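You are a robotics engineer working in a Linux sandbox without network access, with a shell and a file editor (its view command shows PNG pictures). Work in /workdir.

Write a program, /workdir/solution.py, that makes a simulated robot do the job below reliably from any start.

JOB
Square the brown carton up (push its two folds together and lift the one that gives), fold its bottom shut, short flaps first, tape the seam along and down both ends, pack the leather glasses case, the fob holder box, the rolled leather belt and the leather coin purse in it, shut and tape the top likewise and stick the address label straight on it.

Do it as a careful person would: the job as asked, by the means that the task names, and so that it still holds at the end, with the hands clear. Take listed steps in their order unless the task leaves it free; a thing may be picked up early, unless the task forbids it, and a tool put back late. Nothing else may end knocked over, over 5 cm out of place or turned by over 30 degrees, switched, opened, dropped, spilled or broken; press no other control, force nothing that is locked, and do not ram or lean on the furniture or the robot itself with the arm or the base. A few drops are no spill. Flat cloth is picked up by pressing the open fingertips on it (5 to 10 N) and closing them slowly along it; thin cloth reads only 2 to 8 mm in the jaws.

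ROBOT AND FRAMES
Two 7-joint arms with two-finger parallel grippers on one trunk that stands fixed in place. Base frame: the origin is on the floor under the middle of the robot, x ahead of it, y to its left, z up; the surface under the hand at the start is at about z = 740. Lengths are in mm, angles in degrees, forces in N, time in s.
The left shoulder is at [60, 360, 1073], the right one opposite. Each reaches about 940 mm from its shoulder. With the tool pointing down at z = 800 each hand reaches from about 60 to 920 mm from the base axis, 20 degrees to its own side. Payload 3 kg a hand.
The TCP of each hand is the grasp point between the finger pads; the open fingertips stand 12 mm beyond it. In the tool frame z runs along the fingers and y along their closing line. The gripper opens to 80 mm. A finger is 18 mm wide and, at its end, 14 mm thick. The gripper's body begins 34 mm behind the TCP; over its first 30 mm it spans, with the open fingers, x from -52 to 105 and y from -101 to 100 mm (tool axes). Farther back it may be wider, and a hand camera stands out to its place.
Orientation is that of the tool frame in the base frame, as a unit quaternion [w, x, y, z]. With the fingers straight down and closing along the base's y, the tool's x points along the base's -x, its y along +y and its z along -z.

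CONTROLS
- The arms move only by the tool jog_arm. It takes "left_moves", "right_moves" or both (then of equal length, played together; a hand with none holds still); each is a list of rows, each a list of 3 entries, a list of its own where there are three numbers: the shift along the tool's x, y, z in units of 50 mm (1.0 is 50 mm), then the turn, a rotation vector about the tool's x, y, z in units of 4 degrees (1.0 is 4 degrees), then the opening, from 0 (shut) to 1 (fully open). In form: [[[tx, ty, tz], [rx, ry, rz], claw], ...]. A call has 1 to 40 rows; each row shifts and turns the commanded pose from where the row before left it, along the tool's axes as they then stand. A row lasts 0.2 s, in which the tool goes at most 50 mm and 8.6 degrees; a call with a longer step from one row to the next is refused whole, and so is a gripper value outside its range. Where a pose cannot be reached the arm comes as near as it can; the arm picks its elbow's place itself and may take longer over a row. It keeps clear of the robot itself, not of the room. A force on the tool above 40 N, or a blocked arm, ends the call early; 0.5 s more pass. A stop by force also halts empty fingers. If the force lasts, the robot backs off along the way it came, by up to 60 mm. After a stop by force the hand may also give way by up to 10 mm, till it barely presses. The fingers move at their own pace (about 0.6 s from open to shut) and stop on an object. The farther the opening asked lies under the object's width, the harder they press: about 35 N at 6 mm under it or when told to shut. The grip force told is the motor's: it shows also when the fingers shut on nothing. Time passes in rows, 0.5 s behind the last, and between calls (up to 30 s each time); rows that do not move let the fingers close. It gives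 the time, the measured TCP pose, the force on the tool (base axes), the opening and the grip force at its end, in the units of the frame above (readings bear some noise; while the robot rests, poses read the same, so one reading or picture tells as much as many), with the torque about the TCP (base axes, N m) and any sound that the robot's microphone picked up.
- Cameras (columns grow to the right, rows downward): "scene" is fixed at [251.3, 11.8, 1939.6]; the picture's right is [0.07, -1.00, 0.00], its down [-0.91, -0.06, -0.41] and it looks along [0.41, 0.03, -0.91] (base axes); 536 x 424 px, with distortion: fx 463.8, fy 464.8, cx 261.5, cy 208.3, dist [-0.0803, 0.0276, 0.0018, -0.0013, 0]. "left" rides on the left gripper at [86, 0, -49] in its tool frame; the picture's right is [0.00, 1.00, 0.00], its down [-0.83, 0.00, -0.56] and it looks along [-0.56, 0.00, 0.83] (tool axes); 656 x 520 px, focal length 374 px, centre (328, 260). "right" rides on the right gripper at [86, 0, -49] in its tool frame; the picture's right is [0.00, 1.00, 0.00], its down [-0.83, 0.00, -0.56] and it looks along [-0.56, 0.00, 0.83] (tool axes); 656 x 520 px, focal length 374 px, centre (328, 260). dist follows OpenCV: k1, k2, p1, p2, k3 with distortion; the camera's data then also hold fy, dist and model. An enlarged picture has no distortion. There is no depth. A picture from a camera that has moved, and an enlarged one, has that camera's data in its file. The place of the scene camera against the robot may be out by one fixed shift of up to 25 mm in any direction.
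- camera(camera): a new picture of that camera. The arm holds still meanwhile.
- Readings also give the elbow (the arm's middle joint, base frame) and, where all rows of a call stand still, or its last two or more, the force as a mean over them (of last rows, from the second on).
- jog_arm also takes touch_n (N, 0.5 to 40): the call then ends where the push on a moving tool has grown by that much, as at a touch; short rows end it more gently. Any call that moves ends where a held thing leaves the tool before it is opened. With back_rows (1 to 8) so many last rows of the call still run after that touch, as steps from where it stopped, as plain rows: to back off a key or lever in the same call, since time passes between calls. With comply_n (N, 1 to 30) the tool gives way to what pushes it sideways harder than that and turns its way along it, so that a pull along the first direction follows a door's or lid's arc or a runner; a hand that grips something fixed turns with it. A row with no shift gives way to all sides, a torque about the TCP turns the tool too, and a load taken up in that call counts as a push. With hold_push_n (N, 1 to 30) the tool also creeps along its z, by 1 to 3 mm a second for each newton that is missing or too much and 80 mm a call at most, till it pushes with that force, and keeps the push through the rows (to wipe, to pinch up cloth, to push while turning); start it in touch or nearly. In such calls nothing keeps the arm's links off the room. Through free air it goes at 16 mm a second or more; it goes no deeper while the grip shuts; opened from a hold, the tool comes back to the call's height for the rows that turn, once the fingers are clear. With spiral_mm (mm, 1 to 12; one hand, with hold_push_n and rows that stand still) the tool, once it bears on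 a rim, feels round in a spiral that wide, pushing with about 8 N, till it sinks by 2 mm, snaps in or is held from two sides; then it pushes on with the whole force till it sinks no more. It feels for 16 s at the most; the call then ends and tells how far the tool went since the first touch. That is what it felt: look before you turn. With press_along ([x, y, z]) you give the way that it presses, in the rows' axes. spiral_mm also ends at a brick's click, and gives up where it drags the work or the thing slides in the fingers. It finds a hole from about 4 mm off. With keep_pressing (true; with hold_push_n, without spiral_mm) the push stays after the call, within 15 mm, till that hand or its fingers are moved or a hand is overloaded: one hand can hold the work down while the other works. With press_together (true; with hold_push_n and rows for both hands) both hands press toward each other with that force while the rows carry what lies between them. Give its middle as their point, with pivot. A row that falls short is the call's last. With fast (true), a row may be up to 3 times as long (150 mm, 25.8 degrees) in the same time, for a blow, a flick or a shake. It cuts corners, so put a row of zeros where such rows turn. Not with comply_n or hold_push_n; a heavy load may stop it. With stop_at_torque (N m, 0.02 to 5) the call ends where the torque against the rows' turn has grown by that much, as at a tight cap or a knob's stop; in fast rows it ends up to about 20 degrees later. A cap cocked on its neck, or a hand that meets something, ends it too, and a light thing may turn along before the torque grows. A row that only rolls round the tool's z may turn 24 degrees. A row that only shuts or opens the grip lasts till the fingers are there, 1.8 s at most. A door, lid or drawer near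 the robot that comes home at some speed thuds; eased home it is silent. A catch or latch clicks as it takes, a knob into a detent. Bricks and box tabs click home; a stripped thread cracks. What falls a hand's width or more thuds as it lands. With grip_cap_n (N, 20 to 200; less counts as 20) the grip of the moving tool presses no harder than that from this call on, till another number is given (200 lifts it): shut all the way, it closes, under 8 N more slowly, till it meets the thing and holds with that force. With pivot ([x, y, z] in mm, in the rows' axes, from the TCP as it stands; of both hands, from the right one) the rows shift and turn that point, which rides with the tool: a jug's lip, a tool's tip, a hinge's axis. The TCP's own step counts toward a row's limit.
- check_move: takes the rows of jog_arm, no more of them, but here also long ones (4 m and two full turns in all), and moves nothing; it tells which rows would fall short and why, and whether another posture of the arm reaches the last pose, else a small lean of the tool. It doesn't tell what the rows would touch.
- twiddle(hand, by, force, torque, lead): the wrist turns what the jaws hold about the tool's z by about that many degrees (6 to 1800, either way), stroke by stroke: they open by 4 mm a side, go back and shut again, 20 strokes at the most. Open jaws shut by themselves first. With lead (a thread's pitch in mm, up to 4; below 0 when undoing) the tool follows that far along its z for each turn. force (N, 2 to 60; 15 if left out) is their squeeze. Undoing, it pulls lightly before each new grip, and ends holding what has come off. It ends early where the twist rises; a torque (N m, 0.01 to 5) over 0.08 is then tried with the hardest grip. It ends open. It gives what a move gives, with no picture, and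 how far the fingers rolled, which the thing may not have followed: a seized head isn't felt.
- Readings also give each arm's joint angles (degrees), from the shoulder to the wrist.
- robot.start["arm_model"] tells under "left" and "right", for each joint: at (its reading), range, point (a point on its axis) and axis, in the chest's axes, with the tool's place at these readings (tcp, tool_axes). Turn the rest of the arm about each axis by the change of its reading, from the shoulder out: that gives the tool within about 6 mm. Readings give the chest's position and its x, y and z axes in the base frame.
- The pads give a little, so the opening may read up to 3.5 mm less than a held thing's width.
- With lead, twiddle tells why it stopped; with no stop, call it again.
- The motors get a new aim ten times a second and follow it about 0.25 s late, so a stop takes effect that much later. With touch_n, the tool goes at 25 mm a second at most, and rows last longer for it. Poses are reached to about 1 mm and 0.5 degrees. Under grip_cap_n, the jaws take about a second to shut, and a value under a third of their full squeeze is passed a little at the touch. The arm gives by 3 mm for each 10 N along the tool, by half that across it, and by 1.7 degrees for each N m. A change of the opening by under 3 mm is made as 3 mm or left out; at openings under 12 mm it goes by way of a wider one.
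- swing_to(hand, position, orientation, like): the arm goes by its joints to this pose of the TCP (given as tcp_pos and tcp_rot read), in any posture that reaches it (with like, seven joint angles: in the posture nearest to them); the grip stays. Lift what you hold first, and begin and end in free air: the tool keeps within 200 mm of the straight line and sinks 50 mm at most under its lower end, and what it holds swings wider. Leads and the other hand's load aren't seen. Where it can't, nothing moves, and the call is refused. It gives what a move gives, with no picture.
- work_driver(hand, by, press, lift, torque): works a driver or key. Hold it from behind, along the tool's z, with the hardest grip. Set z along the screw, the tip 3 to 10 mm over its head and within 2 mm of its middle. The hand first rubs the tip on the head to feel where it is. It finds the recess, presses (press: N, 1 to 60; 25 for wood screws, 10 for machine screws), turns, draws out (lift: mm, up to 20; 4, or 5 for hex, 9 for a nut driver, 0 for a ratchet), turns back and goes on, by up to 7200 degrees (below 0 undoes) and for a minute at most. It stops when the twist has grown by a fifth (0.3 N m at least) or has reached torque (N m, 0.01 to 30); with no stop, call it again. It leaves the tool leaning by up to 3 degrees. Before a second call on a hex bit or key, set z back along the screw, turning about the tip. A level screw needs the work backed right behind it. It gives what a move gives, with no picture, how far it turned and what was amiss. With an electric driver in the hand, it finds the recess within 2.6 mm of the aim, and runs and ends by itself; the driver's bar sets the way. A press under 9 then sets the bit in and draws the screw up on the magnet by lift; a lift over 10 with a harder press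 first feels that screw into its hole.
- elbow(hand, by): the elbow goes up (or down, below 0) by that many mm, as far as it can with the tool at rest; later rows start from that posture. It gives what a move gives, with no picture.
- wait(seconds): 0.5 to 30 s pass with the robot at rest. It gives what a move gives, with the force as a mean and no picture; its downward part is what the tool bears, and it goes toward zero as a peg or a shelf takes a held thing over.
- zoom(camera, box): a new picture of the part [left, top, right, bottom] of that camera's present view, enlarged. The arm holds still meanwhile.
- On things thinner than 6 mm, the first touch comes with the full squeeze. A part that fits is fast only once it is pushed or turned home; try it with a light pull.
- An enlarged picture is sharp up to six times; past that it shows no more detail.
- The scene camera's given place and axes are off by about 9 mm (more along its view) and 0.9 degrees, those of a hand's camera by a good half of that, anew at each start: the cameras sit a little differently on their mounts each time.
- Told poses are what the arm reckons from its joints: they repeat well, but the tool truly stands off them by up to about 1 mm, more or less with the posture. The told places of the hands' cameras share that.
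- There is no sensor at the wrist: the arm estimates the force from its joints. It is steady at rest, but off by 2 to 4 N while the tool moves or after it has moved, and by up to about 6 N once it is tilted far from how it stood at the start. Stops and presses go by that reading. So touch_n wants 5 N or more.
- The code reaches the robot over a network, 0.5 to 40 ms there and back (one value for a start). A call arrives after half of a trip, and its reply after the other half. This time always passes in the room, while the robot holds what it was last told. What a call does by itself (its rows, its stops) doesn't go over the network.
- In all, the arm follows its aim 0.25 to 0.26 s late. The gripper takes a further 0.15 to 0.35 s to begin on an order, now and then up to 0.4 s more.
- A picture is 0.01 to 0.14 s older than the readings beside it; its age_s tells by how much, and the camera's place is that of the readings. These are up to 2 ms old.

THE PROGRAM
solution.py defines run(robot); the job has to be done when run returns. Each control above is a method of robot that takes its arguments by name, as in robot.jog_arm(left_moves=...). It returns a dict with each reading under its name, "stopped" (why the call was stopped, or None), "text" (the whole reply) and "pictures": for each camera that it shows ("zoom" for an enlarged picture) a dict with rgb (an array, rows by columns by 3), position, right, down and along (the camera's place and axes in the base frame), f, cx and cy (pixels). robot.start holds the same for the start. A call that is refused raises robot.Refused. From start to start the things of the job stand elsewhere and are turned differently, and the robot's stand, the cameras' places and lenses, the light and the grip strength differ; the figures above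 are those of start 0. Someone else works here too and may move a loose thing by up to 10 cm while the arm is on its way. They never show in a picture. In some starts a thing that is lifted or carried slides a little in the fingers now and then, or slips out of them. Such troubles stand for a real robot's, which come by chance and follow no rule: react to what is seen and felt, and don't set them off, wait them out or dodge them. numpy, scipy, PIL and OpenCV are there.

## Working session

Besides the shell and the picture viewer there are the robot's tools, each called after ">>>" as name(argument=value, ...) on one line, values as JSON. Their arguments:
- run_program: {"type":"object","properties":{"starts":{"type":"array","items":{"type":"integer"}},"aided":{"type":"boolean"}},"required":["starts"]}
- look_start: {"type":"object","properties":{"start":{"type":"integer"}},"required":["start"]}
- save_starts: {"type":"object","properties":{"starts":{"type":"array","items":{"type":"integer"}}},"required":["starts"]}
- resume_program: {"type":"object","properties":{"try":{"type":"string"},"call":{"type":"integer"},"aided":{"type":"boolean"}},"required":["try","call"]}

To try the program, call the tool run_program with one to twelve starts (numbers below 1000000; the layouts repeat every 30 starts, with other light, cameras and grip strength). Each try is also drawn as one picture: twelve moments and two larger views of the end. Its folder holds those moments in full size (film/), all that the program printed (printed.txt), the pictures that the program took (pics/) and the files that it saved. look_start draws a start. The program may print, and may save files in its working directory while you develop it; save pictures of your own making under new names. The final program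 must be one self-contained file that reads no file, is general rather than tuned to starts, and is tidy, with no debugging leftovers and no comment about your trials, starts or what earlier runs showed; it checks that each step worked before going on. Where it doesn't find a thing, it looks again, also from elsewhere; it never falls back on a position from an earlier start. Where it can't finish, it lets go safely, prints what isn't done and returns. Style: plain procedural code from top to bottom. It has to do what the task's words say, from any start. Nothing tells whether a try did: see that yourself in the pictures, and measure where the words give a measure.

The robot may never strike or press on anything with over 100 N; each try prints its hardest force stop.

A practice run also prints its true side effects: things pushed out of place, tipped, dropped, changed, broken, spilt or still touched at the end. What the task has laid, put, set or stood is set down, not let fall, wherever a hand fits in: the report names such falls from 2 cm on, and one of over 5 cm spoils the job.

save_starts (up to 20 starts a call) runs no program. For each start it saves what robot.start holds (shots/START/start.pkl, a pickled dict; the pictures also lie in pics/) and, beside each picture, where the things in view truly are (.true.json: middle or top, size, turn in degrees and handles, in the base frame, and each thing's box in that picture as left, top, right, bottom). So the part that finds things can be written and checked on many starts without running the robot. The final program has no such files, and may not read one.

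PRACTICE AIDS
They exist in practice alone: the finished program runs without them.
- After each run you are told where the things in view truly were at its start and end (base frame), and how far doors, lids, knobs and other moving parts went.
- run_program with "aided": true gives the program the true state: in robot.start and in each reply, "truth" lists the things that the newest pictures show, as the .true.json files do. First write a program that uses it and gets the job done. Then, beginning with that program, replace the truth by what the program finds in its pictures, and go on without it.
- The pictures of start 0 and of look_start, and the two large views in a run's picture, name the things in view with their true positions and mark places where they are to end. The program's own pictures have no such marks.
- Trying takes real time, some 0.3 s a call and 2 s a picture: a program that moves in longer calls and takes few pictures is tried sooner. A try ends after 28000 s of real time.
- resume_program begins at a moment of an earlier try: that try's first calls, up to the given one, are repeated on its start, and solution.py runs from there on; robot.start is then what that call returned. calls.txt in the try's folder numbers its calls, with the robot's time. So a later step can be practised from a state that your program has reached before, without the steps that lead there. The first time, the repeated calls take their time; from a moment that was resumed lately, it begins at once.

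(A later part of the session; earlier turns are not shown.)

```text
truly, at the start (base frame, mm): brown carton middle [697.0, 79.0, 742.0], turned -106.0 degrees; leather glasses case middle [824.0, 335.0, 761.0], turned -87.0 degrees; brown carton inside top [657.0, 91.0, 813.0], turned -106.0 degrees; fob holder box middle [729.0, 325.0, 763.0], turned -80.0 degrees; rolled leather belt middle [630.0, 365.0, 760.0], turned 126.0 degrees; leather coin purse middle [643.0, 266.0, 757.0], turned 4.0 degrees; address label middle [809.0, -442.0, 815.0], turned -82.0 degrees; brown carton right wall middle [649.0, -84.0, 744.0], turned to 2.0 degrees (shut 90.0, open 0.0); brown carton back wall middle [658.0, -55.0, 751.0], turned to 178.0 degrees (shut 90.0, open 0.0); brown carton right bottom flap middle [572.0, -62.0, 744.0], turned to -0.0 degrees (shut 90.0, open 0.0); brown carton back bottom flap middle [577.0, -32.0, 751.0], turned to 0.0 degrees (shut 90.0, open 0.0); red tape gun middle [731.0, -255.0, 769.0], turned 12.0 degrees; brown carton back top flap middle [738.0, -79.0, 751.0], turned to 0.0 degrees (shut 90.0, open 0.0); brown carton front bottom flap middle [617.0, 103.0, 742.0], turned to 0.0 degrees (shut 90.0, open 0.0); brown carton left bottom flap middle [629.0, 130.0, 748.0], turned to 0.0 degrees (shut 90.0, open 0.0); brown carton front top flap middle [777.0, 55.0, 742.0], turned to 0.0 degrees (shut 90.0, open 0.0)
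truly, at the end (base frame, mm): brown carton middle [643.0, 36.0, 790.0], turned 0.0 degrees; address label middle [654.0, -9.0, 840.0], turned -90.0 degrees; brown carton back top flap middle [650.0, -72.0, 838.0], turned to 90.2 degrees (shut 90.0, open 0.0); brown carton front top flap middle [643.0, 0.0, 838.0], turned to 90.3 degrees (shut 90.0, open 0.0); order board middle [729.0, 325.0, 743.0], turned -84.0 degrees; brown carton left top flap middle [580.0, -34.0, 834.0], turned to 89.9 degrees (shut 90.0, open 0.0); brown carton back wall middle [649.0, -108.0, 790.0], turned to 92.7 degrees (shut 90.0, open 0.0); brown carton right top flap middle [713.0, -38.0, 834.0], turned to 89.9 degrees (shut 90.0, open 0.0); red tape gun middle [735.0, -255.0, 769.0], turned 12.0 degrees; brown carton left wall middle [545.0, -36.0, 790.0], turned to 87.3 degrees (shut 90.0, open 0.0); brown carton right wall middle [748.0, -36.0, 790.0], turned to 87.3 degrees (shut 90.0, open 0.0)
truly, parts that move: brown carton right wall turns from 90 (shut) to 0 (open) degrees: 2 at the start, 2 to 135 on the way, 87.3 at the end; brown carton back wall turns from 90 (shut) to 0 (open) degrees: 178 at the start, 45 to 178 on the way, 92.7 at the end; brown carton right bottom flap turns from 90 (shut) to 0 (open) degrees: -0 at the start, -0 to 117.5 on the way, 89.7 at the end; brown carton back bottom flap turns from 90 (shut) to 0 (open) degrees: 0 at the start, -6.8 to 90.3 on the way, 90 at the end; brown carton back top flap turns from 90 (shut) to 0 (open) degrees: 0 at the start, -113.2 to 90.3 on the way, 90.2 at the end; brown carton front bottom flap turns from 90 (shut) to 0 (open) degrees: 0 at the start, -5.5 to 90.3 on the way, 90 at the end; brown carton left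 bottom flap turns from 90 (shut) to 0 (open) degrees: 0 at the start, 0 to 119.8 on the way, 89.7 at the end; brown carton front top flap turns from 90 (shut) to 0 (open) degrees: 0 at the start, -113.3 to 90.3 on the way, 90.3 at the end
The carton is packed, taped and labelled.

start 54: the program ran to its end; ended at 545 s after 282 calls; force stops 0; side effects: none; picture: runs/122_start54/film.png
truly, at the start (base frame, mm): brown carton middle [714.0, 42.0, 742.0], turned -91.0 degrees; leather glasses case middle [832.0, 328.0, 761.0], turned -91.0 degrees; brown carton inside top [672.0, 43.0, 813.0], turned -91.0 degrees; fob holder box middle [737.0, 325.0, 763.0], turned -84.0 degrees; rolled leather belt middle [641.0, 372.0, 760.0], turned 122.0 degrees; leather coin purse middle [647.0, 273.0, 757.0], turned 0.0 degrees; address label middle [784.0, -415.0, 815.0], turned -109.0 degrees; order board middle [737.0, 325.0, 743.0], turned -88.0 degrees; brown carton left bottom flap middle [635.0, 74.0, 748.0], turned to 0.0 degrees (shut 90.0, open 0.0); brown carton back bottom flap middle [628.0, -96.0, 751.0], turned to 0.0 degrees (shut 90.0, open 0.0); brown carton right bottom flap middle [631.0, -126.0, 744.0], turned to -0.0 degrees (shut 90.0, open 0.0); brown carton front bottom flap middle [631.0, 44.0, 742.0], turned to 0.0 degrees (shut 90.0, open 0.0); brown carton left wall middle [715.0, 72.0, 748.0], turned to 2.0 degrees (shut 90.0, open 0.0)
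truly, at the end (base frame, mm): brown carton middle [654.0, 35.0, 859.0], turned 176.0 degrees; leather glasses case middle [832.0, 328.0, 761.0], turned -91.0 degrees; brown carton inside top [649.0, -36.0, 901.0], turned 176.0 degrees; fob holder box middle [737.0, 325.0, 763.0], turned -84.0 degrees; rolled leather belt middle [641.0, 372.0, 760.0], turned 122.0 degrees; leather coin purse middle [647.0, 273.0, 757.0], turned 0.0 degrees; address label middle [784.0, -415.0, 815.0], turned -109.0 degrees; brown carton back bottom flap middle [640.0, -79.0, 929.0], turned to 52.8 degrees (shut 90.0, open 0.0); brown carton right bottom flap middle [580.0, -33.0, 904.0], turned to 88.6 degrees (shut 90.0, open 0.0); brown carton back wall middle [638.0, -108.0, 859.0], turned to 92.6 degrees (shut 90.0, open 0.0); brown carton right wall middle [544.0, -29.0, 859.0], turned to 87.4 degrees (shut 90.0, open 0.0); brown carton front bottom flap middle [652.0, 7.0, 929.0], turned to 52.8 degrees (shut 90.0, open 0.0); brown carton left bottom flap middle [712.0, -39.0, 904.0], turned to 88.6 degrees (shut 90.0, open 0.0); brown carton back top flap middle [638.0, -107.0, 775.0], turned to 1.1 degrees (shut 90.0, open 0.0); brown carton right top flap middle [545.0, -29.0, 779.0], turned to 0.3 degrees (shut 90.0, open 0.0); red tape gun middle [713.0, -261.0, 769.0], turned -2.0 degrees
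truly, parts that move: brown carton left bottom flap turns from 90 (shut) to 0 (open) degrees: 0 at the start, 0 to 119.3 on the way, 88.6 at the end; brown carton back bottom flap turns from 90 (shut) to 0 (open) degrees: 0 at the start, -7 to 90.3 on the way, 52.8 at the end; brown carton right bottom flap turns from 90 (shut) to 0 (open) degrees: -0 at the start, -0 to 115.8 on the way, 88.6 at the end; brown carton front bottom flap turns from 90 (shut) to 0 (open) degrees: 0 at the start, -4.1 to 90.3 on the way, 52.8 at the end; brown carton left wall turns from 90 (shut) to 0 (open) degrees: 2 at the start, 2 to 135 on the way, 87.4 at the end; brown carton left top flap turns from 90 (shut) to 0 (open) degrees: 0 at the start, -0.1 to 0 on the way, -0.1 at the end; brown carton front top flap turns from 90 (shut) to 0 (open) degrees: 0 at the start, -1 to 1.9 on the way, 0.8 at the end; brown carton back wall turns from 90 (shut) to 0 (open) degrees: 178 at the start, 45 to 178 on the way, 92.6 at the end
While trying to tape the bottom: the tape gun was not found
While trying to tape the bottom: the tape gun was not found
While trying to tape the bottom: the tape gun was not found
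While trying to tape the bottom: the tape gun was not found
While trying to tape the bottom: the tape gun was not found
While trying to tape the bottom: the tape gun was not found
While trying to tape the bottom: the tape gun was not found
While trying to tape the bottom: the tape gun was not found
Not done: tape the bottom; turn the carton over; pack the glasses case; pack the fob holder box; pack the belt; pack the coin purse; fold the top shut; tape the top; peel the label; stick the label on

start 55: the program ran to its end; ended at 529 s after 281 calls; force stops 0; side effects: none; picture: runs/122_start55/film.png
truly, at the start (base frame, mm): brown carton middle [720.0, 72.0, 742.0], turned -106.0 degrees; leather glasses case middle [837.0, 335.0, 761.0], turned -87.0 degrees; brown carton inside top [680.0, 84.0, 813.0], turned -106.0 degrees; fob holder box middle [743.0, 324.0, 763.0], turned -80.0 degrees; rolled leather belt middle [643.0, 364.0, 760.0], turned 126.0 degrees; leather coin purse middle [657.0, 265.0, 757.0], turned 4.0 degrees; address label middle [765.0, -412.0, 815.0], turned -111.0 degrees; red tape gun middle [744.0, -246.0, 769.0], turned -6.0 degrees; brown carton right wall middle [675.0, -92.0, 744.0], turned to 2.0 degrees (shut 90.0, open 0.0); brown carton right top flap middle [752.0, -113.0, 744.0], turned to -0.0 degrees (shut 90.0, open 0.0); brown carton back wall middle [683.0, -62.0, 751.0], turned to 178.0 degrees (shut 90.0, open 0.0); brown carton back top flap middle [764.0, -85.0, 751.0], turned to 0.0 degrees (shut 90.0, open 0.0); brown carton right bottom flap middle [598.0, -70.0, 744.0], turned to -0.0 degrees (shut 90.0, open 0.0); brown carton back bottom flap middle [602.0, -40.0, 751.0],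 turned to 0.0 degrees (shut 90.0, open 0.0); label feeder middle [789.0, -421.0, 777.0], turned -111.0 degrees; brown carton left bottom flap middle [652.0, 123.0, 748.0], turned to 0.0 degrees (shut 90.0, open 0.0)
truly, at the end (base frame, mm): brown carton middle [573.0, 43.0, 859.0], turned 162.0 degrees; leather glasses case middle [837.0, 335.0, 761.0], turned -87.0 degrees; brown carton inside top [551.0, -26.0, 901.0], turned 162.0 degrees; fob holder box middle [743.0, 324.0, 763.0], turned -80.0 degrees; rolled leather belt middle [643.0, 364.0, 760.0], turned 126.0 degrees; leather coin purse middle [657.0, 265.0, 757.0], turned 4.0 degrees; address label middle [765.0, -412.0, 815.0], turned -111.0 degrees; brown carton back bottom flap middle [532.0, -65.0, 929.0], turned to 52.7 degrees (shut 90.0, open 0.0); brown carton back wall middle [523.0, -92.0, 859.0], turned to 92.7 degrees (shut 90.0, open 0.0); brown carton left bottom flap middle [612.0, -43.0, 904.0], turned to 88.7 degrees (shut 90.0, open 0.0); brown carton front bottom flap middle [564.0, 16.0, 929.0], turned to 52.7 degrees (shut 90.0, open 0.0); brown carton right bottom flap middle [485.0, -6.0, 904.0], turned to 88.7 degrees (shut 90.0, open 0.0); brown carton left wall middle [645.0, -56.0, 859.0], turned to 87.3 degrees (shut 90.0, open 0.0); brown carton right wall middle [451.0, 6.0, 859.0], turned to 87.3 degrees (shut 90.0, open 0.0); brown carton back top flap middle [524.0, -91.0, 775.0], turned to 1.0 degrees (shut 90.0, open 0.0); brown carton left top flap middle [644.0, -55.0, 779.0], turned to 1.3 degrees (shut 90.0, open 0.0)
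truly, parts that move: brown carton right wall turns from 90 (shut) to 0 (open) degrees: 2 at the start, 2 to 135 on the way, 87.3 at the end; brown carton right top flap turns from 90 (shut) to 0 (open) degrees: -0 at the start, -0 to 0.3 on the way, 0.3 at the end; brown carton back wall turns from 90 (shut) to 0 (open) degrees: 178 at the start, 45 to 178 on the way, 92.7 at the end; brown carton back top flap turns from 90 (shut) to 0 (open) degrees: 0 at the start, -1 to 2.9 on the way, 1 at the end; brown carton right bottom flap turns from 90 (shut) to 0 (open) degrees: -0 at the start, -0 to 118.2 on the way, 88.7 at the end; brown carton back bottom flap turns from 90 (shut) to 0 (open) degrees: 0 at the start, -7 to 90.3 on the way, 52.7 at the end; brown carton left bottom flap turns from 90 (shut) to 0 (open) degrees: 0 at the start, 0 to 117.2 on the way, 88.7 at the end; brown carton left wall turns from 90 (shut) to 0 (open) degrees: 2 at the start, 2 to 135 on the way, 87.3 at the end
While trying to tape the bottom: the tape gun slid in the fingers
While trying to tape the bottom: the tape gun was not found
While trying to tape the bottom: the tape gun was not found
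While trying to tape the bottom: the tape gun was not found
While trying to tape the bottom: the tape gun was not found
While trying to tape the bottom: the tape gun was not found
While trying to tape the bottom: the tape gun was not found
While trying to tape the bottom: the tape gun was not found
Not done: tape the bottom; turn the carton over; pack the glasses case; pack the fob holder box; pack the belt; pack the coin purse; fold the top shut; tape the top; peel the label; stick the label on

start 56: the program ran to its end; ended at 1130 s after 460 calls; force stops 0; side effects: none; picture: runs/122_start56/film.png
truly, at the start (base frame, mm): brown carton middle [751.0, 62.0, 742.0], turned -97.0 degrees; leather glasses case middle [830.0, 328.0, 761.0], turned -96.0 degrees; brown carton inside top [709.0, 67.0, 813.0], turned -97.0 degrees; fob holder box middle [735.0, 332.0, 763.0], turned -89.0 degrees; rolled leather belt middle [642.0, 386.0, 760.0], turned 117.0 degrees; leather coin purse middle [641.0, 286.0, 757.0], turned -5.0 degrees; address label middle [772.0, -394.0, 815.0], turned -88.0 degrees; brown carton back bottom flap middle [651.0, -67.0, 751.0], turned to 0.0 degrees (shut 90.0, open 0.0); brown carton back wall middle [734.0, -77.0, 751.0], turned to 178.0 degrees (shut 90.0, open 0.0); red tape gun middle [740.0, -250.0, 769.0], turned 0.0 degrees; order board middle [735.0, 332.0, 743.0], turned -93.0 degrees; brown carton back top flap middle [817.0, -87.0, 751.0], turned to 0.0 degrees (shut 90.0, open 0.0); brown carton front bottom flap middle [667.0, 72.0, 742.0], turned to 0.0 degrees (shut 90.0, open 0.0); brown carton left bottom flap middle [675.0, 102.0, 748.0], turned to 0.0 degrees (shut 90.0, open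 0.0); brown carton left wall middle [754.0, 92.0, 748.0], turned to 2.0 degrees (shut 90.0, open 0.0); brown carton front top flap middle [834.0, 52.0, 742.0], turned to 0.0 degrees (shut 90.0, open 0.0)
truly, at the end (base frame, mm): brown carton middle [631.0, 38.0, 790.0], turned 3.0 degrees; address label middle [648.0, -4.0, 840.0], turned -87.0 degrees; brown carton back top flap middle [643.0, -69.0, 838.0], turned to 90.2 degrees (shut 90.0, open 0.0); brown carton front top flap middle [633.0, 2.0, 838.0], turned to 90.3 degrees (shut 90.0, open 0.0); order board middle [735.0, 332.0, 743.0], turned -93.0 degrees; brown carton left top flap middle [572.0, -36.0, 834.0], turned to 89.9 degrees (shut 90.0, open 0.0); brown carton back wall middle [645.0, -105.0, 790.0], turned to 92.7 degrees (shut 90.0, open 0.0); brown carton right top flap middle [704.0, -31.0, 834.0], turned to 89.9 degrees (shut 90.0, open 0.0); brown carton left wall middle [536.0, -39.0, 790.0], turned to 87.3 degrees (shut 90.0, open 0.0); red tape gun middle [742.0, -251.0, 769.0], turned 0.0 degrees; brown carton right wall middle [740.0, -28.0, 790.0], turned to 87.3 degrees (shut 90.0, open 0.0); label feeder middle [797.0, -393.0, 777.0], turned -88.0 degrees
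truly, parts that move: brown carton back bottom flap turns from 90 (shut) to 0 (open) degrees: 0 at the start, -6.8 to 90.3 on the way, 90 at the end; brown carton back wall turns from 90 (shut) to 0 (open) degrees: 178 at the start, 45 to 178 on the way, 92.7 at the end; brown carton back top flap turns from 90 (shut) to 0 (open) degrees: 0 at the start, -113.9 to 90.3 on the way, 90.2 at the end; brown carton front bottom flap turns from 90 (shut) to 0 (open) degrees: 0 at the start, -4.9 to 90.3 on the way, 90 at the end; brown carton left bottom flap turns from 90 (shut) to 0 (open) degrees: 0 at the start, 0 to 118.7 on the way, 89.7 at the end; brown carton left wall turns from 90 (shut) to 0 (open) degrees: 2 at the start, 2 to 135 on the way, 87.3 at the end; brown carton front top flap turns from 90 (shut) to 0 (open) degrees: 0 at the start, -114.4 to 90.3 on the way, 90.3 at the end; brown carton left top flap turns from 90 (shut) to 0 (open) degrees: 0 at the start, -0.5 to 107.4 on the way, 89.9 at the end
While trying to tape the top: the tape gun slid in the fingers
The carton is packed, taped and labelled.

start 57: the program ran to its end; ended at 1174 s after 543 calls; force stops 4, the hardest at 40 N; side effects: none; picture: runs/122_start57/film.png
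truly, at the start (base frame, mm): brown carton middle [731.0, 90.0, 742.0], turned -90.0 degrees; leather glasses case middle [825.0, 335.0, 761.0], turned -93.0 degrees; brown carton inside top [688.0, 90.0, 813.0], turned -90.0 degrees; fob holder box middle [730.0, 335.0, 763.0], turned -86.0 degrees; rolled leather belt middle [635.0, 385.0, 760.0], turned 120.0 degrees; leather coin purse middle [638.0, 285.0, 757.0], turned -2.0 degrees; address label middle [774.0, -405.0, 815.0], turned -90.0 degrees; brown carton back bottom flap middle [647.0, -50.0, 751.0], turned to 0.0 degrees (shut 90.0, open 0.0); brown carton back wall middle [731.0, -50.0, 751.0], turned to 178.0 degrees (shut 90.0, open 0.0); red tape gun middle [740.0, -250.0, 769.0], turned 0.0 degrees; order board middle [730.0, 335.0, 743.0], turned -90.0 degrees; brown carton front bottom flap middle [647.0, 90.0, 742.0], turned to 0.0 degrees (shut 90.0, open 0.0); brown carton back top flap middle [814.0, -50.0, 751.0], turned to 0.0 degrees (shut 90.0, open 0.0); brown carton left bottom flap middle [651.0, 120.0, 748.0], turned to 0.0 degrees (shut 90.0, open 0.0); brown carton left wall middle [731.0, 120.0, 748.0], turned to 2.0 degrees (shut 90.0, open 0.0); brown carton front top flap middle [814.0, 90.0, 742.0], turned to 0.0 degrees (shut 90.0, open 0.0)
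truly, at the end (base frame, mm): brown carton middle [645.0, 36.0, 790.0], turned 0.0 degrees; leather glasses case middle [642.0, -38.0, 762.0], turned -180.0 degrees; fob holder box middle [603.0, -36.0, 794.0], turned 180.0 degrees; leather coin purse middle [689.0, -36.0, 816.0], turned 0.0 degrees; address label middle [774.0, -405.0, 815.0], turned -90.0 degrees; brown carton back top flap middle [652.0, -83.0, 864.0], turned to 43.5 degrees (shut 90.0, open 0.0); red tape gun middle [698.0, -240.0, 769.0], turned 8.0 degrees; label feeder middle [800.0, -405.0, 777.0], turned -90.0 degrees; brown carton back wall middle [652.0, -108.0, 790.0], turned to 92.8 degrees (shut 90.0, open 0.0); brown carton left top flap middle [582.0, -34.0, 835.0], turned to 88.5 degrees (shut 90.0, open 0.0); brown carton right top flap middle [715.0, -38.0, 835.0], turned to 88.5 degrees (shut 90.0, open 0.0); brown carton front top flap middle [645.0, 11.0, 864.0], turned to 43.8 degrees (shut 90.0, open 0.0); brown carton left wall middle [547.0, -36.0, 790.0], turned to 87.2 degrees (shut 90.0, open 0.0); brown carton back bottom flap middle [652.0, -72.0, 742.0], turned to 90.0 degrees (shut 90.0, open 0.0); order board middle [730.0, 335.0, 743.0], turned -90.0 degrees
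truly, parts that move: brown carton back bottom flap turns from 90 (shut) to 0 (open) degrees: 0 at the start, -6.8 to 90.3 on the way, 90 at the end; brown carton back wall turns from 90 (shut) to 0 (open) degrees: 178 at the start, 45 to 178 on the way, 92.8 at the end; brown carton front bottom flap turns from 90 (shut) to 0 (open) degrees: 0 at the start, -4.9 to 90.3 on the way, 90 at the end; brown carton back top flap turns from 90 (shut) to 0 (open) degrees: 0 at the start, -114.3 to 90.3 on the way, 43.5 at the end; brown carton left bottom flap turns from 90 (shut) to 0 (open) degrees: 0 at the start, 0 to 120.1 on the way, 89.7 at the end; brown carton left wall turns from 90 (shut) to 0 (open) degrees: 2 at the start, 2 to 135 on the way, 87.2 at the end; brown carton front top flap turns from 90 (shut) to 0 (open) degrees: 0 at the start, -114 to 90.3 on the way, 43.8 at the end; brown carton left top flap turns from 90 (shut) to 0 (open) degrees: 0 at the start, -0.2 to 107.4 on the way, 88.5 at the end
While trying to tape the top: stopped in row 8 (right hand): the held thing left the tool; the commanded pose is now the measured one
While trying to tape the top: stopped in row 7 (right hand): the force on the tool passed its limit at 40 N (the readings are from after the stop); the commanded pose is now the measured one
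While trying to tape the top: the hand met something on its way to the tape gun
While trying to tape the top: the hand met something on its way to the tape gun
While trying to tape the top: the tape gun was missed
While trying to tape the top: the tape gun was missed
While trying to tape the top: stopped in row 12 (right hand): the force on the tool passed its limit at 40 N (the readings are from after the stop); the commanded pose is now the measured one
While trying to tape the top: the tape gun was missed
Not done: tape the top; peel the label; stick the label on

start 58: the program crashed; ended at 388 s after 161 calls; force stops 0; side effects: none; picture: runs/122_start58/film.png
truly, at the start (base frame, mm): leather glasses case middle [825.0, 335.0, 761.0], turned -93.0 degrees; brown carton inside top [688.0, 90.0, 813.0], turned -90.0 degrees; fob holder box middle [730.0, 335.0, 763.0], turned -86.0 degrees; rolled leather belt middle [635.0, 385.0, 760.0], turned 120.0 degrees; leather coin purse middle [638.0, 285.0, 757.0], turned -2.0 degrees; address label middle [774.0, -405.0, 815.0], turned -90.0 degrees; red tape gun middle [740.0, -250.0, 769.0], turned 0.0 degrees; brown carton right bottom flap middle [651.0, -80.0, 744.0], turned to -0.0 degrees (shut 90.0, open 0.0); brown carton back bottom flap middle [647.0, -50.0, 751.0], turned to 0.0 degrees (shut 90.0, open 0.0); brown carton back wall middle [731.0, -50.0, 751.0], turned to 178.0 degrees (shut 90.0, open 0.0); brown carton back top flap middle [814.0, -50.0, 751.0], turned to 0.0 degrees (shut 90.0, open 0.0); label feeder middle [800.0, -405.0, 777.0], turned -90.0 degrees; brown carton front bottom flap middle [647.0, 90.0, 742.0], turned to 0.0 degrees (shut 90.0, open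 0.0); brown carton left bottom flap middle [651.0, 120.0, 748.0], turned to 0.0 degrees (shut 90.0, open 0.0); brown carton left wall middle [731.0, 120.0, 748.0], turned to 2.0 degrees (shut 90.0, open 0.0); brown carton front top flap middle [814.0, 90.0, 742.0], turned to 0.0 degrees (shut 90.0, open 0.0)
truly, at the end (base frame, mm): brown carton middle [655.0, 36.0, 859.0], turned 176.0 degrees; leather glasses case middle [825.0, 335.0, 761.0], turned -93.0 degrees; brown carton inside top [650.0, -35.0, 901.0], turned 176.0 degrees; fob holder box middle [730.0, 335.0, 763.0], turned -86.0 degrees; rolled leather belt middle [635.0, 385.0, 760.0], turned 120.0 degrees; leather coin purse middle [638.0, 285.0, 757.0], turned -2.0 degrees; address label middle [774.0, -405.0, 815.0], turned -90.0 degrees; brown carton left bottom flap middle [713.0, -38.0, 904.0], turned to 88.6 degrees (shut 90.0, open 0.0); brown carton back bottom flap middle [640.0, -78.0, 929.0], turned to 52.8 degrees (shut 90.0, open 0.0); brown carton front bottom flap middle [653.0, 8.0, 929.0], turned to 52.9 degrees (shut 90.0, open 0.0); brown carton left wall middle [748.0, -42.0, 859.0], turned to 87.4 degrees (shut 90.0, open 0.0); brown carton right bottom flap middle [580.0, -32.0, 904.0], turned to 88.6 degrees (shut 90.0, open 0.0); brown carton back wall middle [638.0, -106.0, 859.0], turned to 92.6 degrees (shut 90.0, open 0.0); brown carton right wall middle [545.0, -28.0, 859.0], turned to 87.4 degrees (shut 90.0, open 0.0); brown carton left top flap middle [748.0, -42.0, 779.0], turned to -0.1 degrees (shut 90.0, open 0.0); brown carton back top flap middle [638.0, -106.0, 775.0], turned to 1.0 degrees (shut 90.0, open 0.0)
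truly, parts that move: brown carton right bottom flap turns from 90 (shut) to 0 (open) degrees: -0 at the start, -0 to 116.6 on the way, 88.6 at the end; brown carton back bottom flap turns from 90 (shut) to 0 (open) degrees: 0 at the start, -7 to 90.3 on the way, 52.8 at the end; brown carton back wall turns from 90 (shut) to 0 (open) degrees: 178 at the start, 45 to 178 on the way, 92.6 at the end; brown carton back top flap turns from 90 (shut) to 0 (open) degrees: 0 at the start, -1.2 to 3 on the way, 1 at the end; brown carton front bottom flap turns from 90 (shut) to 0 (open) degrees: 0 at the start, -5.2 to 90.3 on the way, 52.9 at the end; brown carton left bottom flap turns from 90 (shut) to 0 (open) degrees: 0 at the start, 0 to 119.2 on the way, 88.6 at the end; brown carton left wall turns from 90 (shut) to 0 (open) degrees: 2 at the start, 2 to 135 on the way, 87.4 at the end; brown carton front top flap turns from 90 (shut) to 0 (open) degrees: 0 at the start, -1.1 to 1.9 on the way, 0.6 at the end
Traceback (most recent call last):
  File "solution.py", line 1614, in run
    while undone and persist(*undone[0]):
                     ~~~~~~~^^^^^^^^^^^^
  File "solution.py", line 1602, in persist
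    step(*arguments)
    ~~~~^^^^^^^^^^^^
  File "solution.py", line 1349, in tape_end
    ready_gun()
    ~~~~~~~~~^^
  File "solution.py", line 1216, in ready_gun
    lay_gun_right(lie)
    ~~~~~~~~~~~~~^^^^^
  File "solution.py", line 1161, in lay_gun_right
    goal, upright = on_tail(SimpleNamespace(at=GUN.home))[0], turn(Z, GUN.home[2] - bearing(face * ahead)) @ rotation
                    ~~~~~~~^^^^^^^^^^^^^^^^^^^^^^^^^^^^^^
  File "solution.py", line 1153, in on_tail
    place = vec(*lie.at[:2], GUN_LEVEL) + turn(Z, lie.at[2]) @ vec(-TAIL, -18 if lie is GUN else 18, 0)
                 ~~~~~~^^^^
TypeError: 'NoneType' object is not subscriptable

start 59: the program ran to its end; ended at 1202 s after 552 calls; force stops 1, the hardest at 40 N; side effects: none; picture: runs/122_start59/film.png
truly, at the start (base frame, mm): brown carton middle [731.0, 90.0, 742.0], turned -90.0 degrees; leather glasses case middle [825.0, 335.0, 761.0], turned -93.0 degrees; brown carton inside top [688.0, 90.0, 813.0], turned -90.0 degrees; fob holder box middle [730.0, 335.0, 763.0], turned -86.0 degrees; rolled leather belt middle [635.0, 385.0, 760.0], turned 120.0 degrees; leather coin purse middle [638.0, 285.0, 757.0], turned -2.0 degrees; address label middle [774.0, -405.0, 815.0], turned -90.0 degrees; brown carton right bottom flap middle [651.0, -80.0, 744.0], turned to -0.0 degrees (shut 90.0, open 0.0); brown carton back bottom flap middle [647.0, -50.0, 751.0], turned to 0.0 degrees (shut 90.0, open 0.0); red tape gun middle [740.0, -250.0, 769.0], turned 0.0 degrees; brown carton back wall middle [731.0, -50.0, 751.0], turned to 178.0 degrees (shut 90.0, open 0.0); order board middle [730.0, 335.0, 743.0], turned -90.0 degrees; brown carton back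 top flap middle [814.0, -50.0, 751.0], turned to 0.0 degrees (shut 90.0, open 0.0); brown carton left bottom flap middle [651.0, 120.0, 748.0], turned to 0.0 degrees (shut 90.0, open 0.0); brown carton front bottom flap middle [647.0, 90.0, 742.0], turned to 0.0 degrees (shut 90.0, open 0.0); brown carton left wall middle [731.0, 120.0, 748.0], turned to 2.0 degrees (shut 90.0, open 0.0)
truly, at the end (base frame, mm): brown carton middle [645.0, 35.0, 790.0], turned 0.0 degrees; fob holder box middle [603.0, -38.0, 794.0], turned 179.0 degrees; leather coin purse middle [693.0, -38.0, 816.0], turned -1.0 degrees; address label middle [774.0, -405.0, 815.0], turned -90.0 degrees; red tape gun middle [695.0, -246.0, 769.0], turned 2.0 degrees; brown carton back top flap middle [651.0, -84.0, 864.0], turned to 43.7 degrees (shut 90.0, open 0.0); label feeder middle [800.0, -405.0, 777.0], turned -90.0 degrees; brown carton back wall middle [651.0, -109.0, 790.0], turned to 92.8 degrees (shut 90.0, open 0.0); brown carton left top flap middle [582.0, -35.0, 835.0], turned to 88.5 degrees (shut 90.0, open 0.0); brown carton right top flap middle [714.0, -39.0, 835.0], turned to 88.5 degrees (shut 90.0, open 0.0); brown carton front top flap middle [645.0, 10.0, 864.0], turned to 43.7 degrees (shut 90.0, open 0.0); brown carton left wall middle [546.0, -37.0, 790.0], turned to 87.2 degrees (shut 90.0, open 0.0); brown carton back bottom flap middle [651.0, -73.0, 742.0], turned to 90.0 degrees (shut 90.0, open 0.0); order board middle [730.0, 335.0, 743.0], turned -90.0 degrees
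truly, parts that move: brown carton right bottom flap turns from 90 (shut) to 0 (open) degrees: -0 at the start, -0 to 117.5 on the way, 89.7 at the end; brown carton back bottom flap turns from 90 (shut) to 0 (open) degrees: 0 at the start, -7.3 to 90.3 on the way, 90 at the end; brown carton back wall turns from 90 (shut) to 0 (open) degrees: 178 at the start, 45 to 178 on the way, 92.8 at the end; brown carton back top flap turns from 90 (shut) to 0 (open) degrees: 0 at the start, -113.6 to 90.3 on the way, 43.7 at the end; brown carton left bottom flap turns from 90 (shut) to 0 (open) degrees: 0 at the start, 0 to 118.9 on the way, 89.7 at the end; brown carton front bottom flap turns from 90 (shut) to 0 (open) degrees: 0 at the start, -4.9 to 90.3 on the way, 90 at the end; brown carton left wall turns from 90 (shut) to 0 (open) degrees: 2 at the start, 2 to 135 on the way, 87.2 at the end; brown carton left top flap turns from 90 (shut) to 0 (open) degrees: 0 at the start, -0.3 to 107.4 on the way, 88.5 at the end
While trying to open the carton and stand it on end: stopped in row 5 (right hand): the force on the tool passed its limit at 40 N (the readings are from after the stop); the commanded pose is now the measured one
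While trying to pack the belt: stopped in row 6 (left hand): the held thing left the tool; the commanded pose is now the measured one
While trying to tape the top: stopped in row 8 (right hand): the held thing left the tool; the commanded pose is now the measured one
While trying to tape the top: the tape gun was missed
While trying to tape the top: the tape gun was missed
While trying to tape the top: the tape gun was missed
While trying to tape the top: the tape gun was missed
While trying to tape the top: the tape gun was missed
While trying to tape the top: the tape gun was missed
While trying to tape the top: the tape gun was missed
Not done: tape the top; peel the label; stick the label on
```

```bash
cd /workdir; ls runs/122_start54 runs/122_start54/pics | head -30; ls runs/122_start54/pics | tail -12; for s in 54 55 58; do echo $s; tail -12 runs/122_start$s/calls.txt | cut -c1-150; done; cat runs/122_start58/pics/$(ls runs/122_start58/pics | grep json | tail -1); cat tmp/mont.py
```

```text
runs/122_start54:
calls.txt
film
film.png
pics
printed.txt
solution.py

runs/122_start54/pics:
000_left.json
000_left.png
000_right.json
000_right.png
000_scene.json
000_scene.png
005_left.json
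005_left.png
007_left.json
007_left.png
009_left.json
009_left.png
012_left.json
012_left.png
014_left.json
014_left.png
016_left.json
016_left.png
020_right.json
020_right.png
022_right.json
303_left.json
303_left.png
304_right.json
304_right.png
310_right.json
310_right.png
312_right.json
312_right.png
314_right.json
314_right.png
316_right.json
316_right.png
54
271 532.5 s camera
272 534.4 s jog_arm
273 534.4 s camera
274 536.3 s jog_arm
275 536.3 s camera
276 538.6 s jog_arm
277 538.6 s camera
278 540.2 s jog_arm
279 541.1 s jog_arm
280 542.4 s jog_arm
281 544.0 s jog_arm
282 544.9 s jog_arm
55
270 518.3 s jog_arm
271 519.3 s jog_arm
272 520.1 s swing_to
273 521.4 s swing_to
274 522.8 s jog_arm
275 522.8 s camera
276 524.7 s jog_arm
277 524.7 s camera
278 526.6 s jog_arm
279 526.6 s camera
280 528.8 s jog_arm
281 528.8 s camera
58
150 371.3 s jog_arm
151 374.2 s jog_arm
152 377.9 s jog_arm
153 379.9 s jog_arm
154 380.7 s swing_to
155 382.6 s swing_to
156 383.9 s jog_arm
157 383.9 s camera
158 385.9 s jog_arm
159 385.9 s camera
160 387.8 s jog_arm
161 387.8 s camera
{"position": [786.3, -60.8, 1183.4], "right": [-0.0022, -1.0, -0.0031], "down": [-0.9949, 0.0025, -0.1008], "along": [0.1008, 0.0029, -0.9949], "f": 373.6, "cx": 328.0, "cy": 260.0, "age_s": 0.019}import sys
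from PIL import Image, ImageDraw
def mont(files,out,cols,scale=1.0,crop=None,labels=None):
    ims=[Image.open(f).convert('RGB') if isinstance(f,str) else f for f in files]
    if crop: ims=[i.crop(crop) for i in ims]
    ims=[i.resize((int(i.width*scale),int(i.height*scale)),Image.LANCZOS) for i in ims]
    w=max(i.width for i in ims);h=max(i.height for i in ims)
    rows=(len(ims)+cols-1)//cols
    M=Image.new('RGB',(w*cols,h*rows))
    d=ImageDraw.Draw(M)
    for k,i in enumerate(ims):
        M.paste(i,((k%cols)*w,(k//cols)*h))
        l=labels[k] if labels else (files[k][-28:] if isinstance(files[k],str) else str(k))
        d.text(((k%cols)*w+3,(k//cols)*h+3),l,fill=(255,255,0))
    M.save(out)
if __name__=='__main__':
    mont(sys.argv[4:],sys.argv[1],int(sys.argv[2]),float(sys.argv[3]))
```

```bash
cd /workdir; for s in 54 55 58 57 59 47 52; do echo $s $(ls runs/122_start$s/pics/*right.png | xargs -n1 basename | cut -c1-3 | tr '\n' ' '); done; grep -n camera runs/122_start58/calls.txt | tr '\n' ' ' | cut -c1-900
```

```text
54 000 020 022 025 027 029 032 040 052 071 089 110 124 156 162 164 166 168 178 183 185 187 189 199 204 206 208 211 220 225 228 230 232 241 247 249 251 253 262 268 270 272 274 283 289 291 293 295 304 310 312 314 316
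55 000 020 022 025 027 029 032 039 052 070 088 105 125 138 170 176 178 180 182 186 194 204 206 208 210 219 221 223 226 235 237 239 241 251 253 255 257 266 268 271 273 282 284 286 288 298 300 302 304 313 315 317 319
58 000 020 022 025 027 029 032 039 052 071 088 109 123 155 161 163 165 175 177 179 189 191 193
57 000 020 022 025 027 029 032 039 052 070 088 105 126 139 171 177 179 181 183 185 189 197 222 226 251 262 344 353 383 388 390 392 394 396 400 411 413 415 424 426 428 437 440 442 451 453 455 467 469 472 484 486 488 500 502 505 514 516 518 532 538 540 542 556 561 563 565 578 583 585 587
59 000 020 022 025 027 029 032 039 052 075 092 113 127 159 165 167 169 171 175 183 208 212 238 248 308 357 366 396 401 403 405 407 411 421 424 426 435 437 439 454 459 461 463 477 483 485 487 501 506 508 510 525 530 532 534 544 546 548 562 567 569 571 586 591 593 595
47 000 020 022 025 027 029 032 039 052 070 088 105 126 140 171 177 179 189 191 193 206 211 213 215 225 227 229 239 241 243 253 255 257 271 276 278 280 284 292 316 320 345 355 397 461 470 500 505 507 509 518 520 522 531 533 536 540 547 570 574 582 586 588 594 614
52 000 020 022 024 027 029 031 039 052 070 082 099 111 126 138 158 169 185 201 219 232 263 268 270 272 274 276 281 288 314 318 327 329 331 333 335 340 347 372 376 386 388 390 392 394 398 405 430 434 443 446 448 450 452 456 463 488 492 501 503 505 507 509 513 521 545 552 556 565 567 569 571 573 578 585 609 613 622 624 626 628 630 635 642 666 670 694 704 783 792 820 825 827 829 831 833 837 845 868 872 881 884 886 892 915
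4:4 6.0 s camera 6:6 7.5 s camera 8:8 10.2 s camera 10:10 12.4 s camera 12:12 14.1 s camera 14:14 16.4 s camera 17:17 20.7 s camera 19:19 22.2 s camera 21:21 25.0 s camera 23:23 27.1 s camera 25:25 28.8 s camera 27:27 31.1 s camera 32:32 42.2 s camera 33:33 42.3 s camera 42:42 59.7 s camera 43:43 59.7 s camera 56:56 90.1 s camera 57:57 90.2 s camera 70:70 117.0 s camera 71:71 117.0 s camera 86:86 183.0 s camera 87:87 183.0 s camera 98:98 208.2 s camera 99:99 208.3 s camera 125:125 331.7 s camera 126:126 331.8 s camera 131:131 340.2 s camera 133:133 342.2 s camera 135:135 344.1 s camera 144:144 362.1 s camera 146:146 364.0 s camera 148:148 365.9 s camera 157:157 383.9 s camera 159:159 385.9 s camera 161:161 387.8 s camera 
```

```bash
cd /workdir; R=runs/122_start; python3 tmp/mont.py tmp/m.png 4 0.55 ${R}54/pics/{162,164,166,168}_right.png ${R}55/pics/{176,204,206,208}_right.png ${R}58/pics/{161,163,165,189}_right.png ${R}57/pics/{388,411,437,583}_right.png
```

```text
(no output)
```

View /workdir/tmp/m.png

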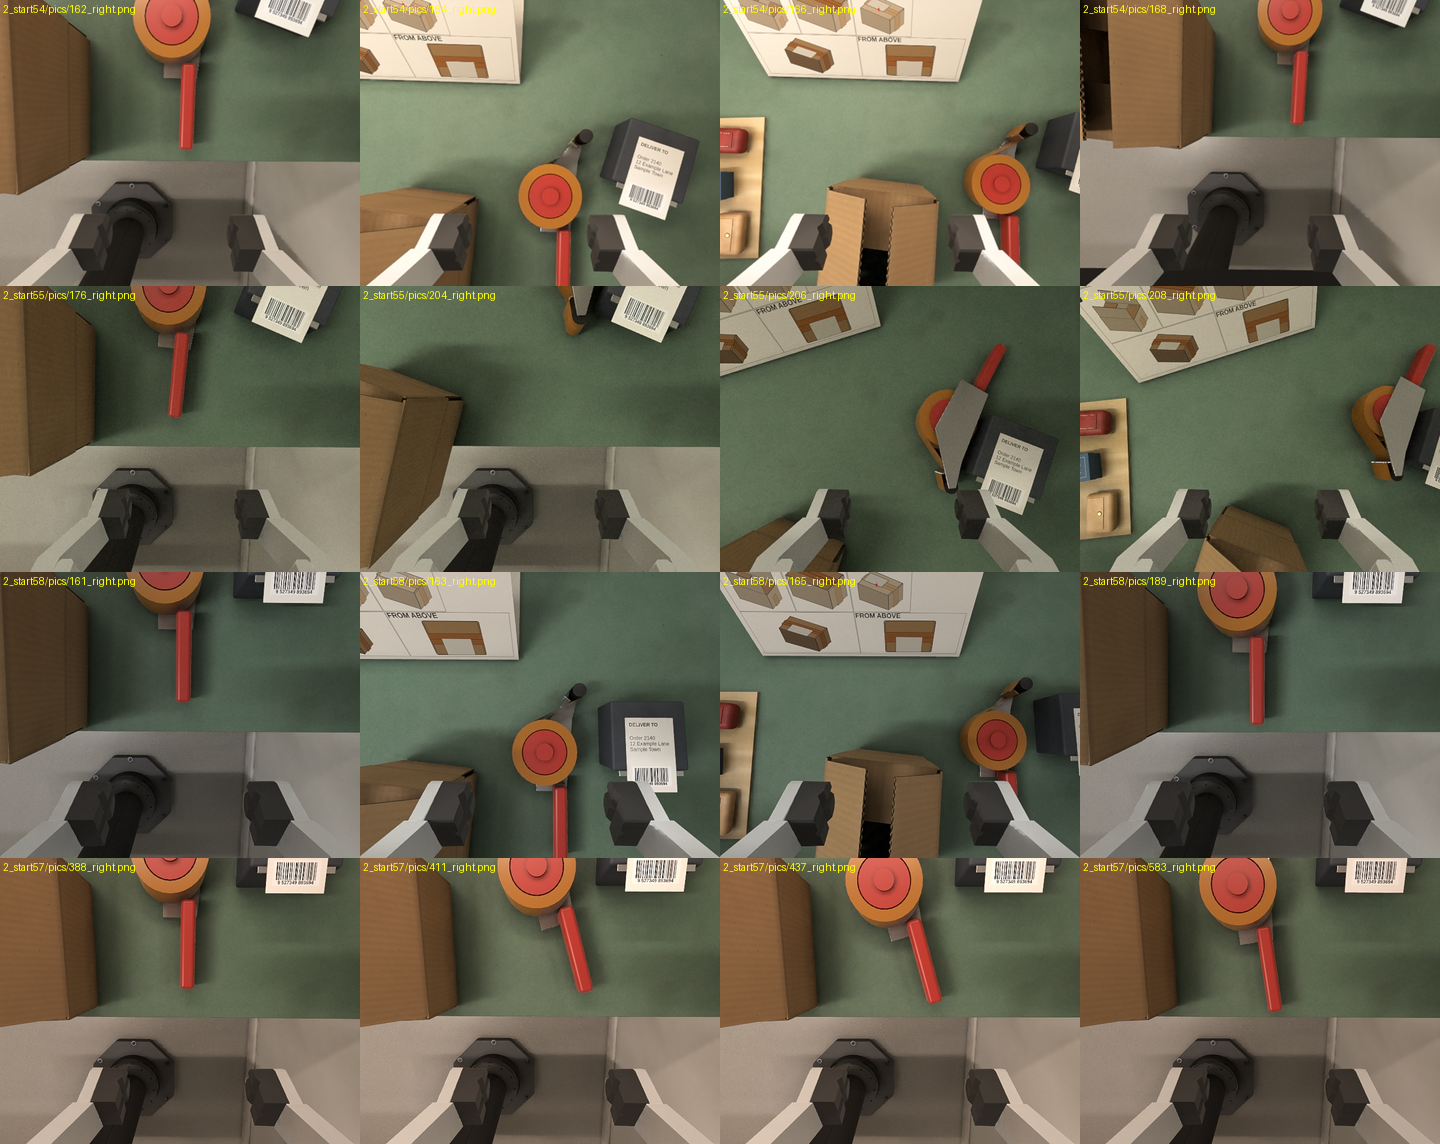

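```bash
cd /workdir; sed -n 125,165p runs/122_start55/calls.txt | tr '\n' ';'; ls runs/122_start55/film; ls runs/122_start55/pics/*png | xargs -n1 basename | sed -n 28,45p | tr '\n' ' '; R=runs/122_start; python3 tmp/mont.py tmp/m.png 4 0.55 ${R}55/pics/{182,186,194}_right.png  ${R}55/pics/19[5-9]_left.png ${R}55/pics/20[0-3]_left.png ${R}56/pics/XX 2>/dev/null || true; ls runs/122_start55/pics/{18,19,20}*png
```

```text
125 267.6 s jog_arm;126 268.7 s jog_arm;127 272.6 s jog_arm;128 303.1 s wait;129 304.2 s jog_arm;130 308.6 s jog_arm;131 312.1 s jog_arm;132 316.0 s jog_arm;133 346.5 s wait;134 350.0 s jog_arm;135 351.7 s jog_arm;136 354.0 s swing_to;137 356.1 s swing_to;138 356.1 s camera;139 356.1 s camera;140 358.9 s jog_arm;141 360.7 s swing_to;142 363.7 s swing_to;143 365.0 s jog_arm;144 365.0 s camera;145 367.1 s jog_arm;146 367.2 s camera;147 369.1 s jog_arm;148 369.1 s camera;149 370.5 s jog_arm;150 370.5 s camera;151 371.5 s jog_arm;152 373.8 s jog_arm;153 375.8 s jog_arm;154 375.8 s camera;155 378.0 s jog_arm;156 380.3 s jog_arm;157 383.8 s jog_arm;158 387.7 s jog_arm;159 392.4 s jog_arm;160 394.3 s jog_arm;161 394.3 s camera;162 395.7 s jog_arm;163 399.6 s jog_arm;164 400.9 s jog_arm;165 403.3 s jog_arm;00_0s.png
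01_24s.png
02_44s.png
03_69s.png
04_86s.png
05_116s.png
06_144s.png
07_212s.png
08_254s.png
09_365s.png
10_432s.png
11_529s.png
137_left.png 138_right.png 169_left.png 170_right.png 176_right.png 178_right.png 180_right.png 182_right.png 186_right.png 194_right.png 204_right.png 206_right.png 208_right.png 210_right.png 219_right.png 221_right.png 223_right.png 226_right.png runs/122_start55/pics/180_right.png
runs/122_start55/pics/182_right.png
runs/122_start55/pics/186_right.png
runs/122_start55/pics/194_right.png
runs/122_start55/pics/204_right.png
runs/122_start55/pics/206_right.png
runs/122_start55/pics/208_right.png
```

View /workdir/runs/122_start55/film.png

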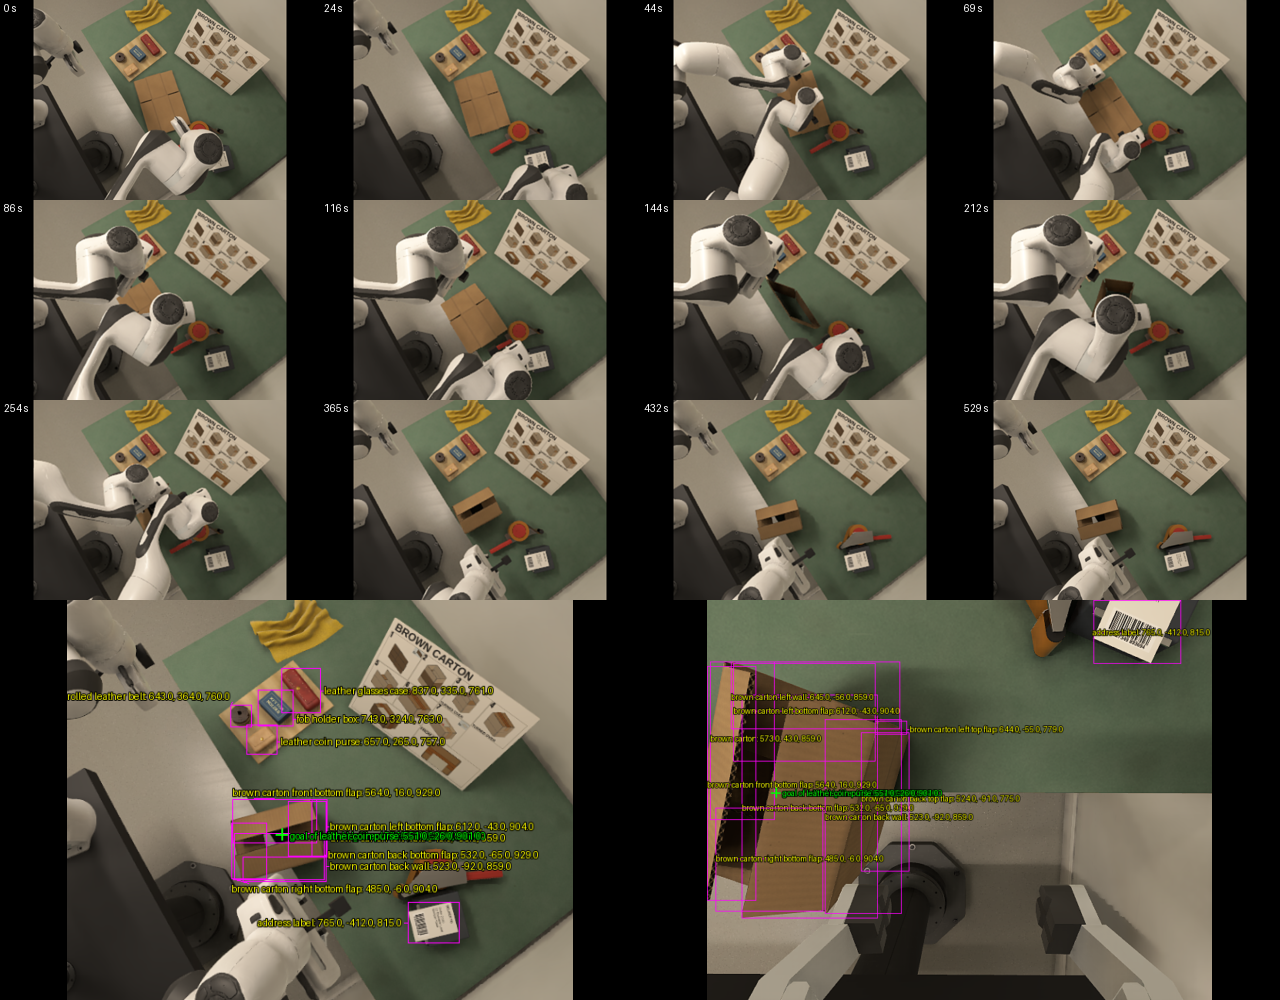

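```bash
cd /workdir; sed -n 149,175p runs/122_start55/calls.txt | tr '\n' ';'; R=runs/122_start; for s in 56; do grep -n camera ${R}$s/calls.txt | awk '{print $1}' | cut -d: -f1 | tr '\n' ' '; ls ${R}$s/pics/*right.png | xargs -n1 basename | cut -c1-3 | tr '\n' ' '; done;  python3 tmp/mont.py tmp/m.png 4 0.55 ${R}55/pics/{182,186,194,204}_right.png
```

```text
149 370.5 s jog_arm;150 370.5 s camera;151 371.5 s jog_arm;152 373.8 s jog_arm;153 375.8 s jog_arm;154 375.8 s camera;155 378.0 s jog_arm;156 380.3 s jog_arm;157 383.8 s jog_arm;158 387.7 s jog_arm;159 392.4 s jog_arm;160 394.3 s jog_arm;161 394.3 s camera;162 395.7 s jog_arm;163 399.6 s jog_arm;164 400.9 s jog_arm;165 403.3 s jog_arm;166 404.4 s jog_arm;167 405.5 s swing_to;168 408.4 s swing_to;169 409.9 s jog_arm;170 410.0 s camera;171 411.9 s jog_arm;172 411.9 s camera;173 413.8 s jog_arm;174 413.9 s camera;175 416.0 s jog_arm;4 6 8 10 12 14 17 19 21 23 25 27 32 33 42 43 56 57 70 71 86 87 98 99 125 126 131 133 135 137 139 143 150 171 172 176 180 198 199 208 209 213 215 217 227 231 233 235 237 239 249 253 255 257 267 271 273 275 285 289 290 298 299 325 326 331 333 335 337 339 343 350 364 365 370 372 374 376 378 382 389 410 411 415 419 423 426 428 434 452 453 456 000 020 022 025 027 029 032 039 052 071 089 110 124 156 162 164 166 168 170 174 182 207 211 236 247 333 342 372 377 379 381 383 385 389 397 412 418 420 422 424 426 430 437 461 465 473 476 478 484 504 
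```

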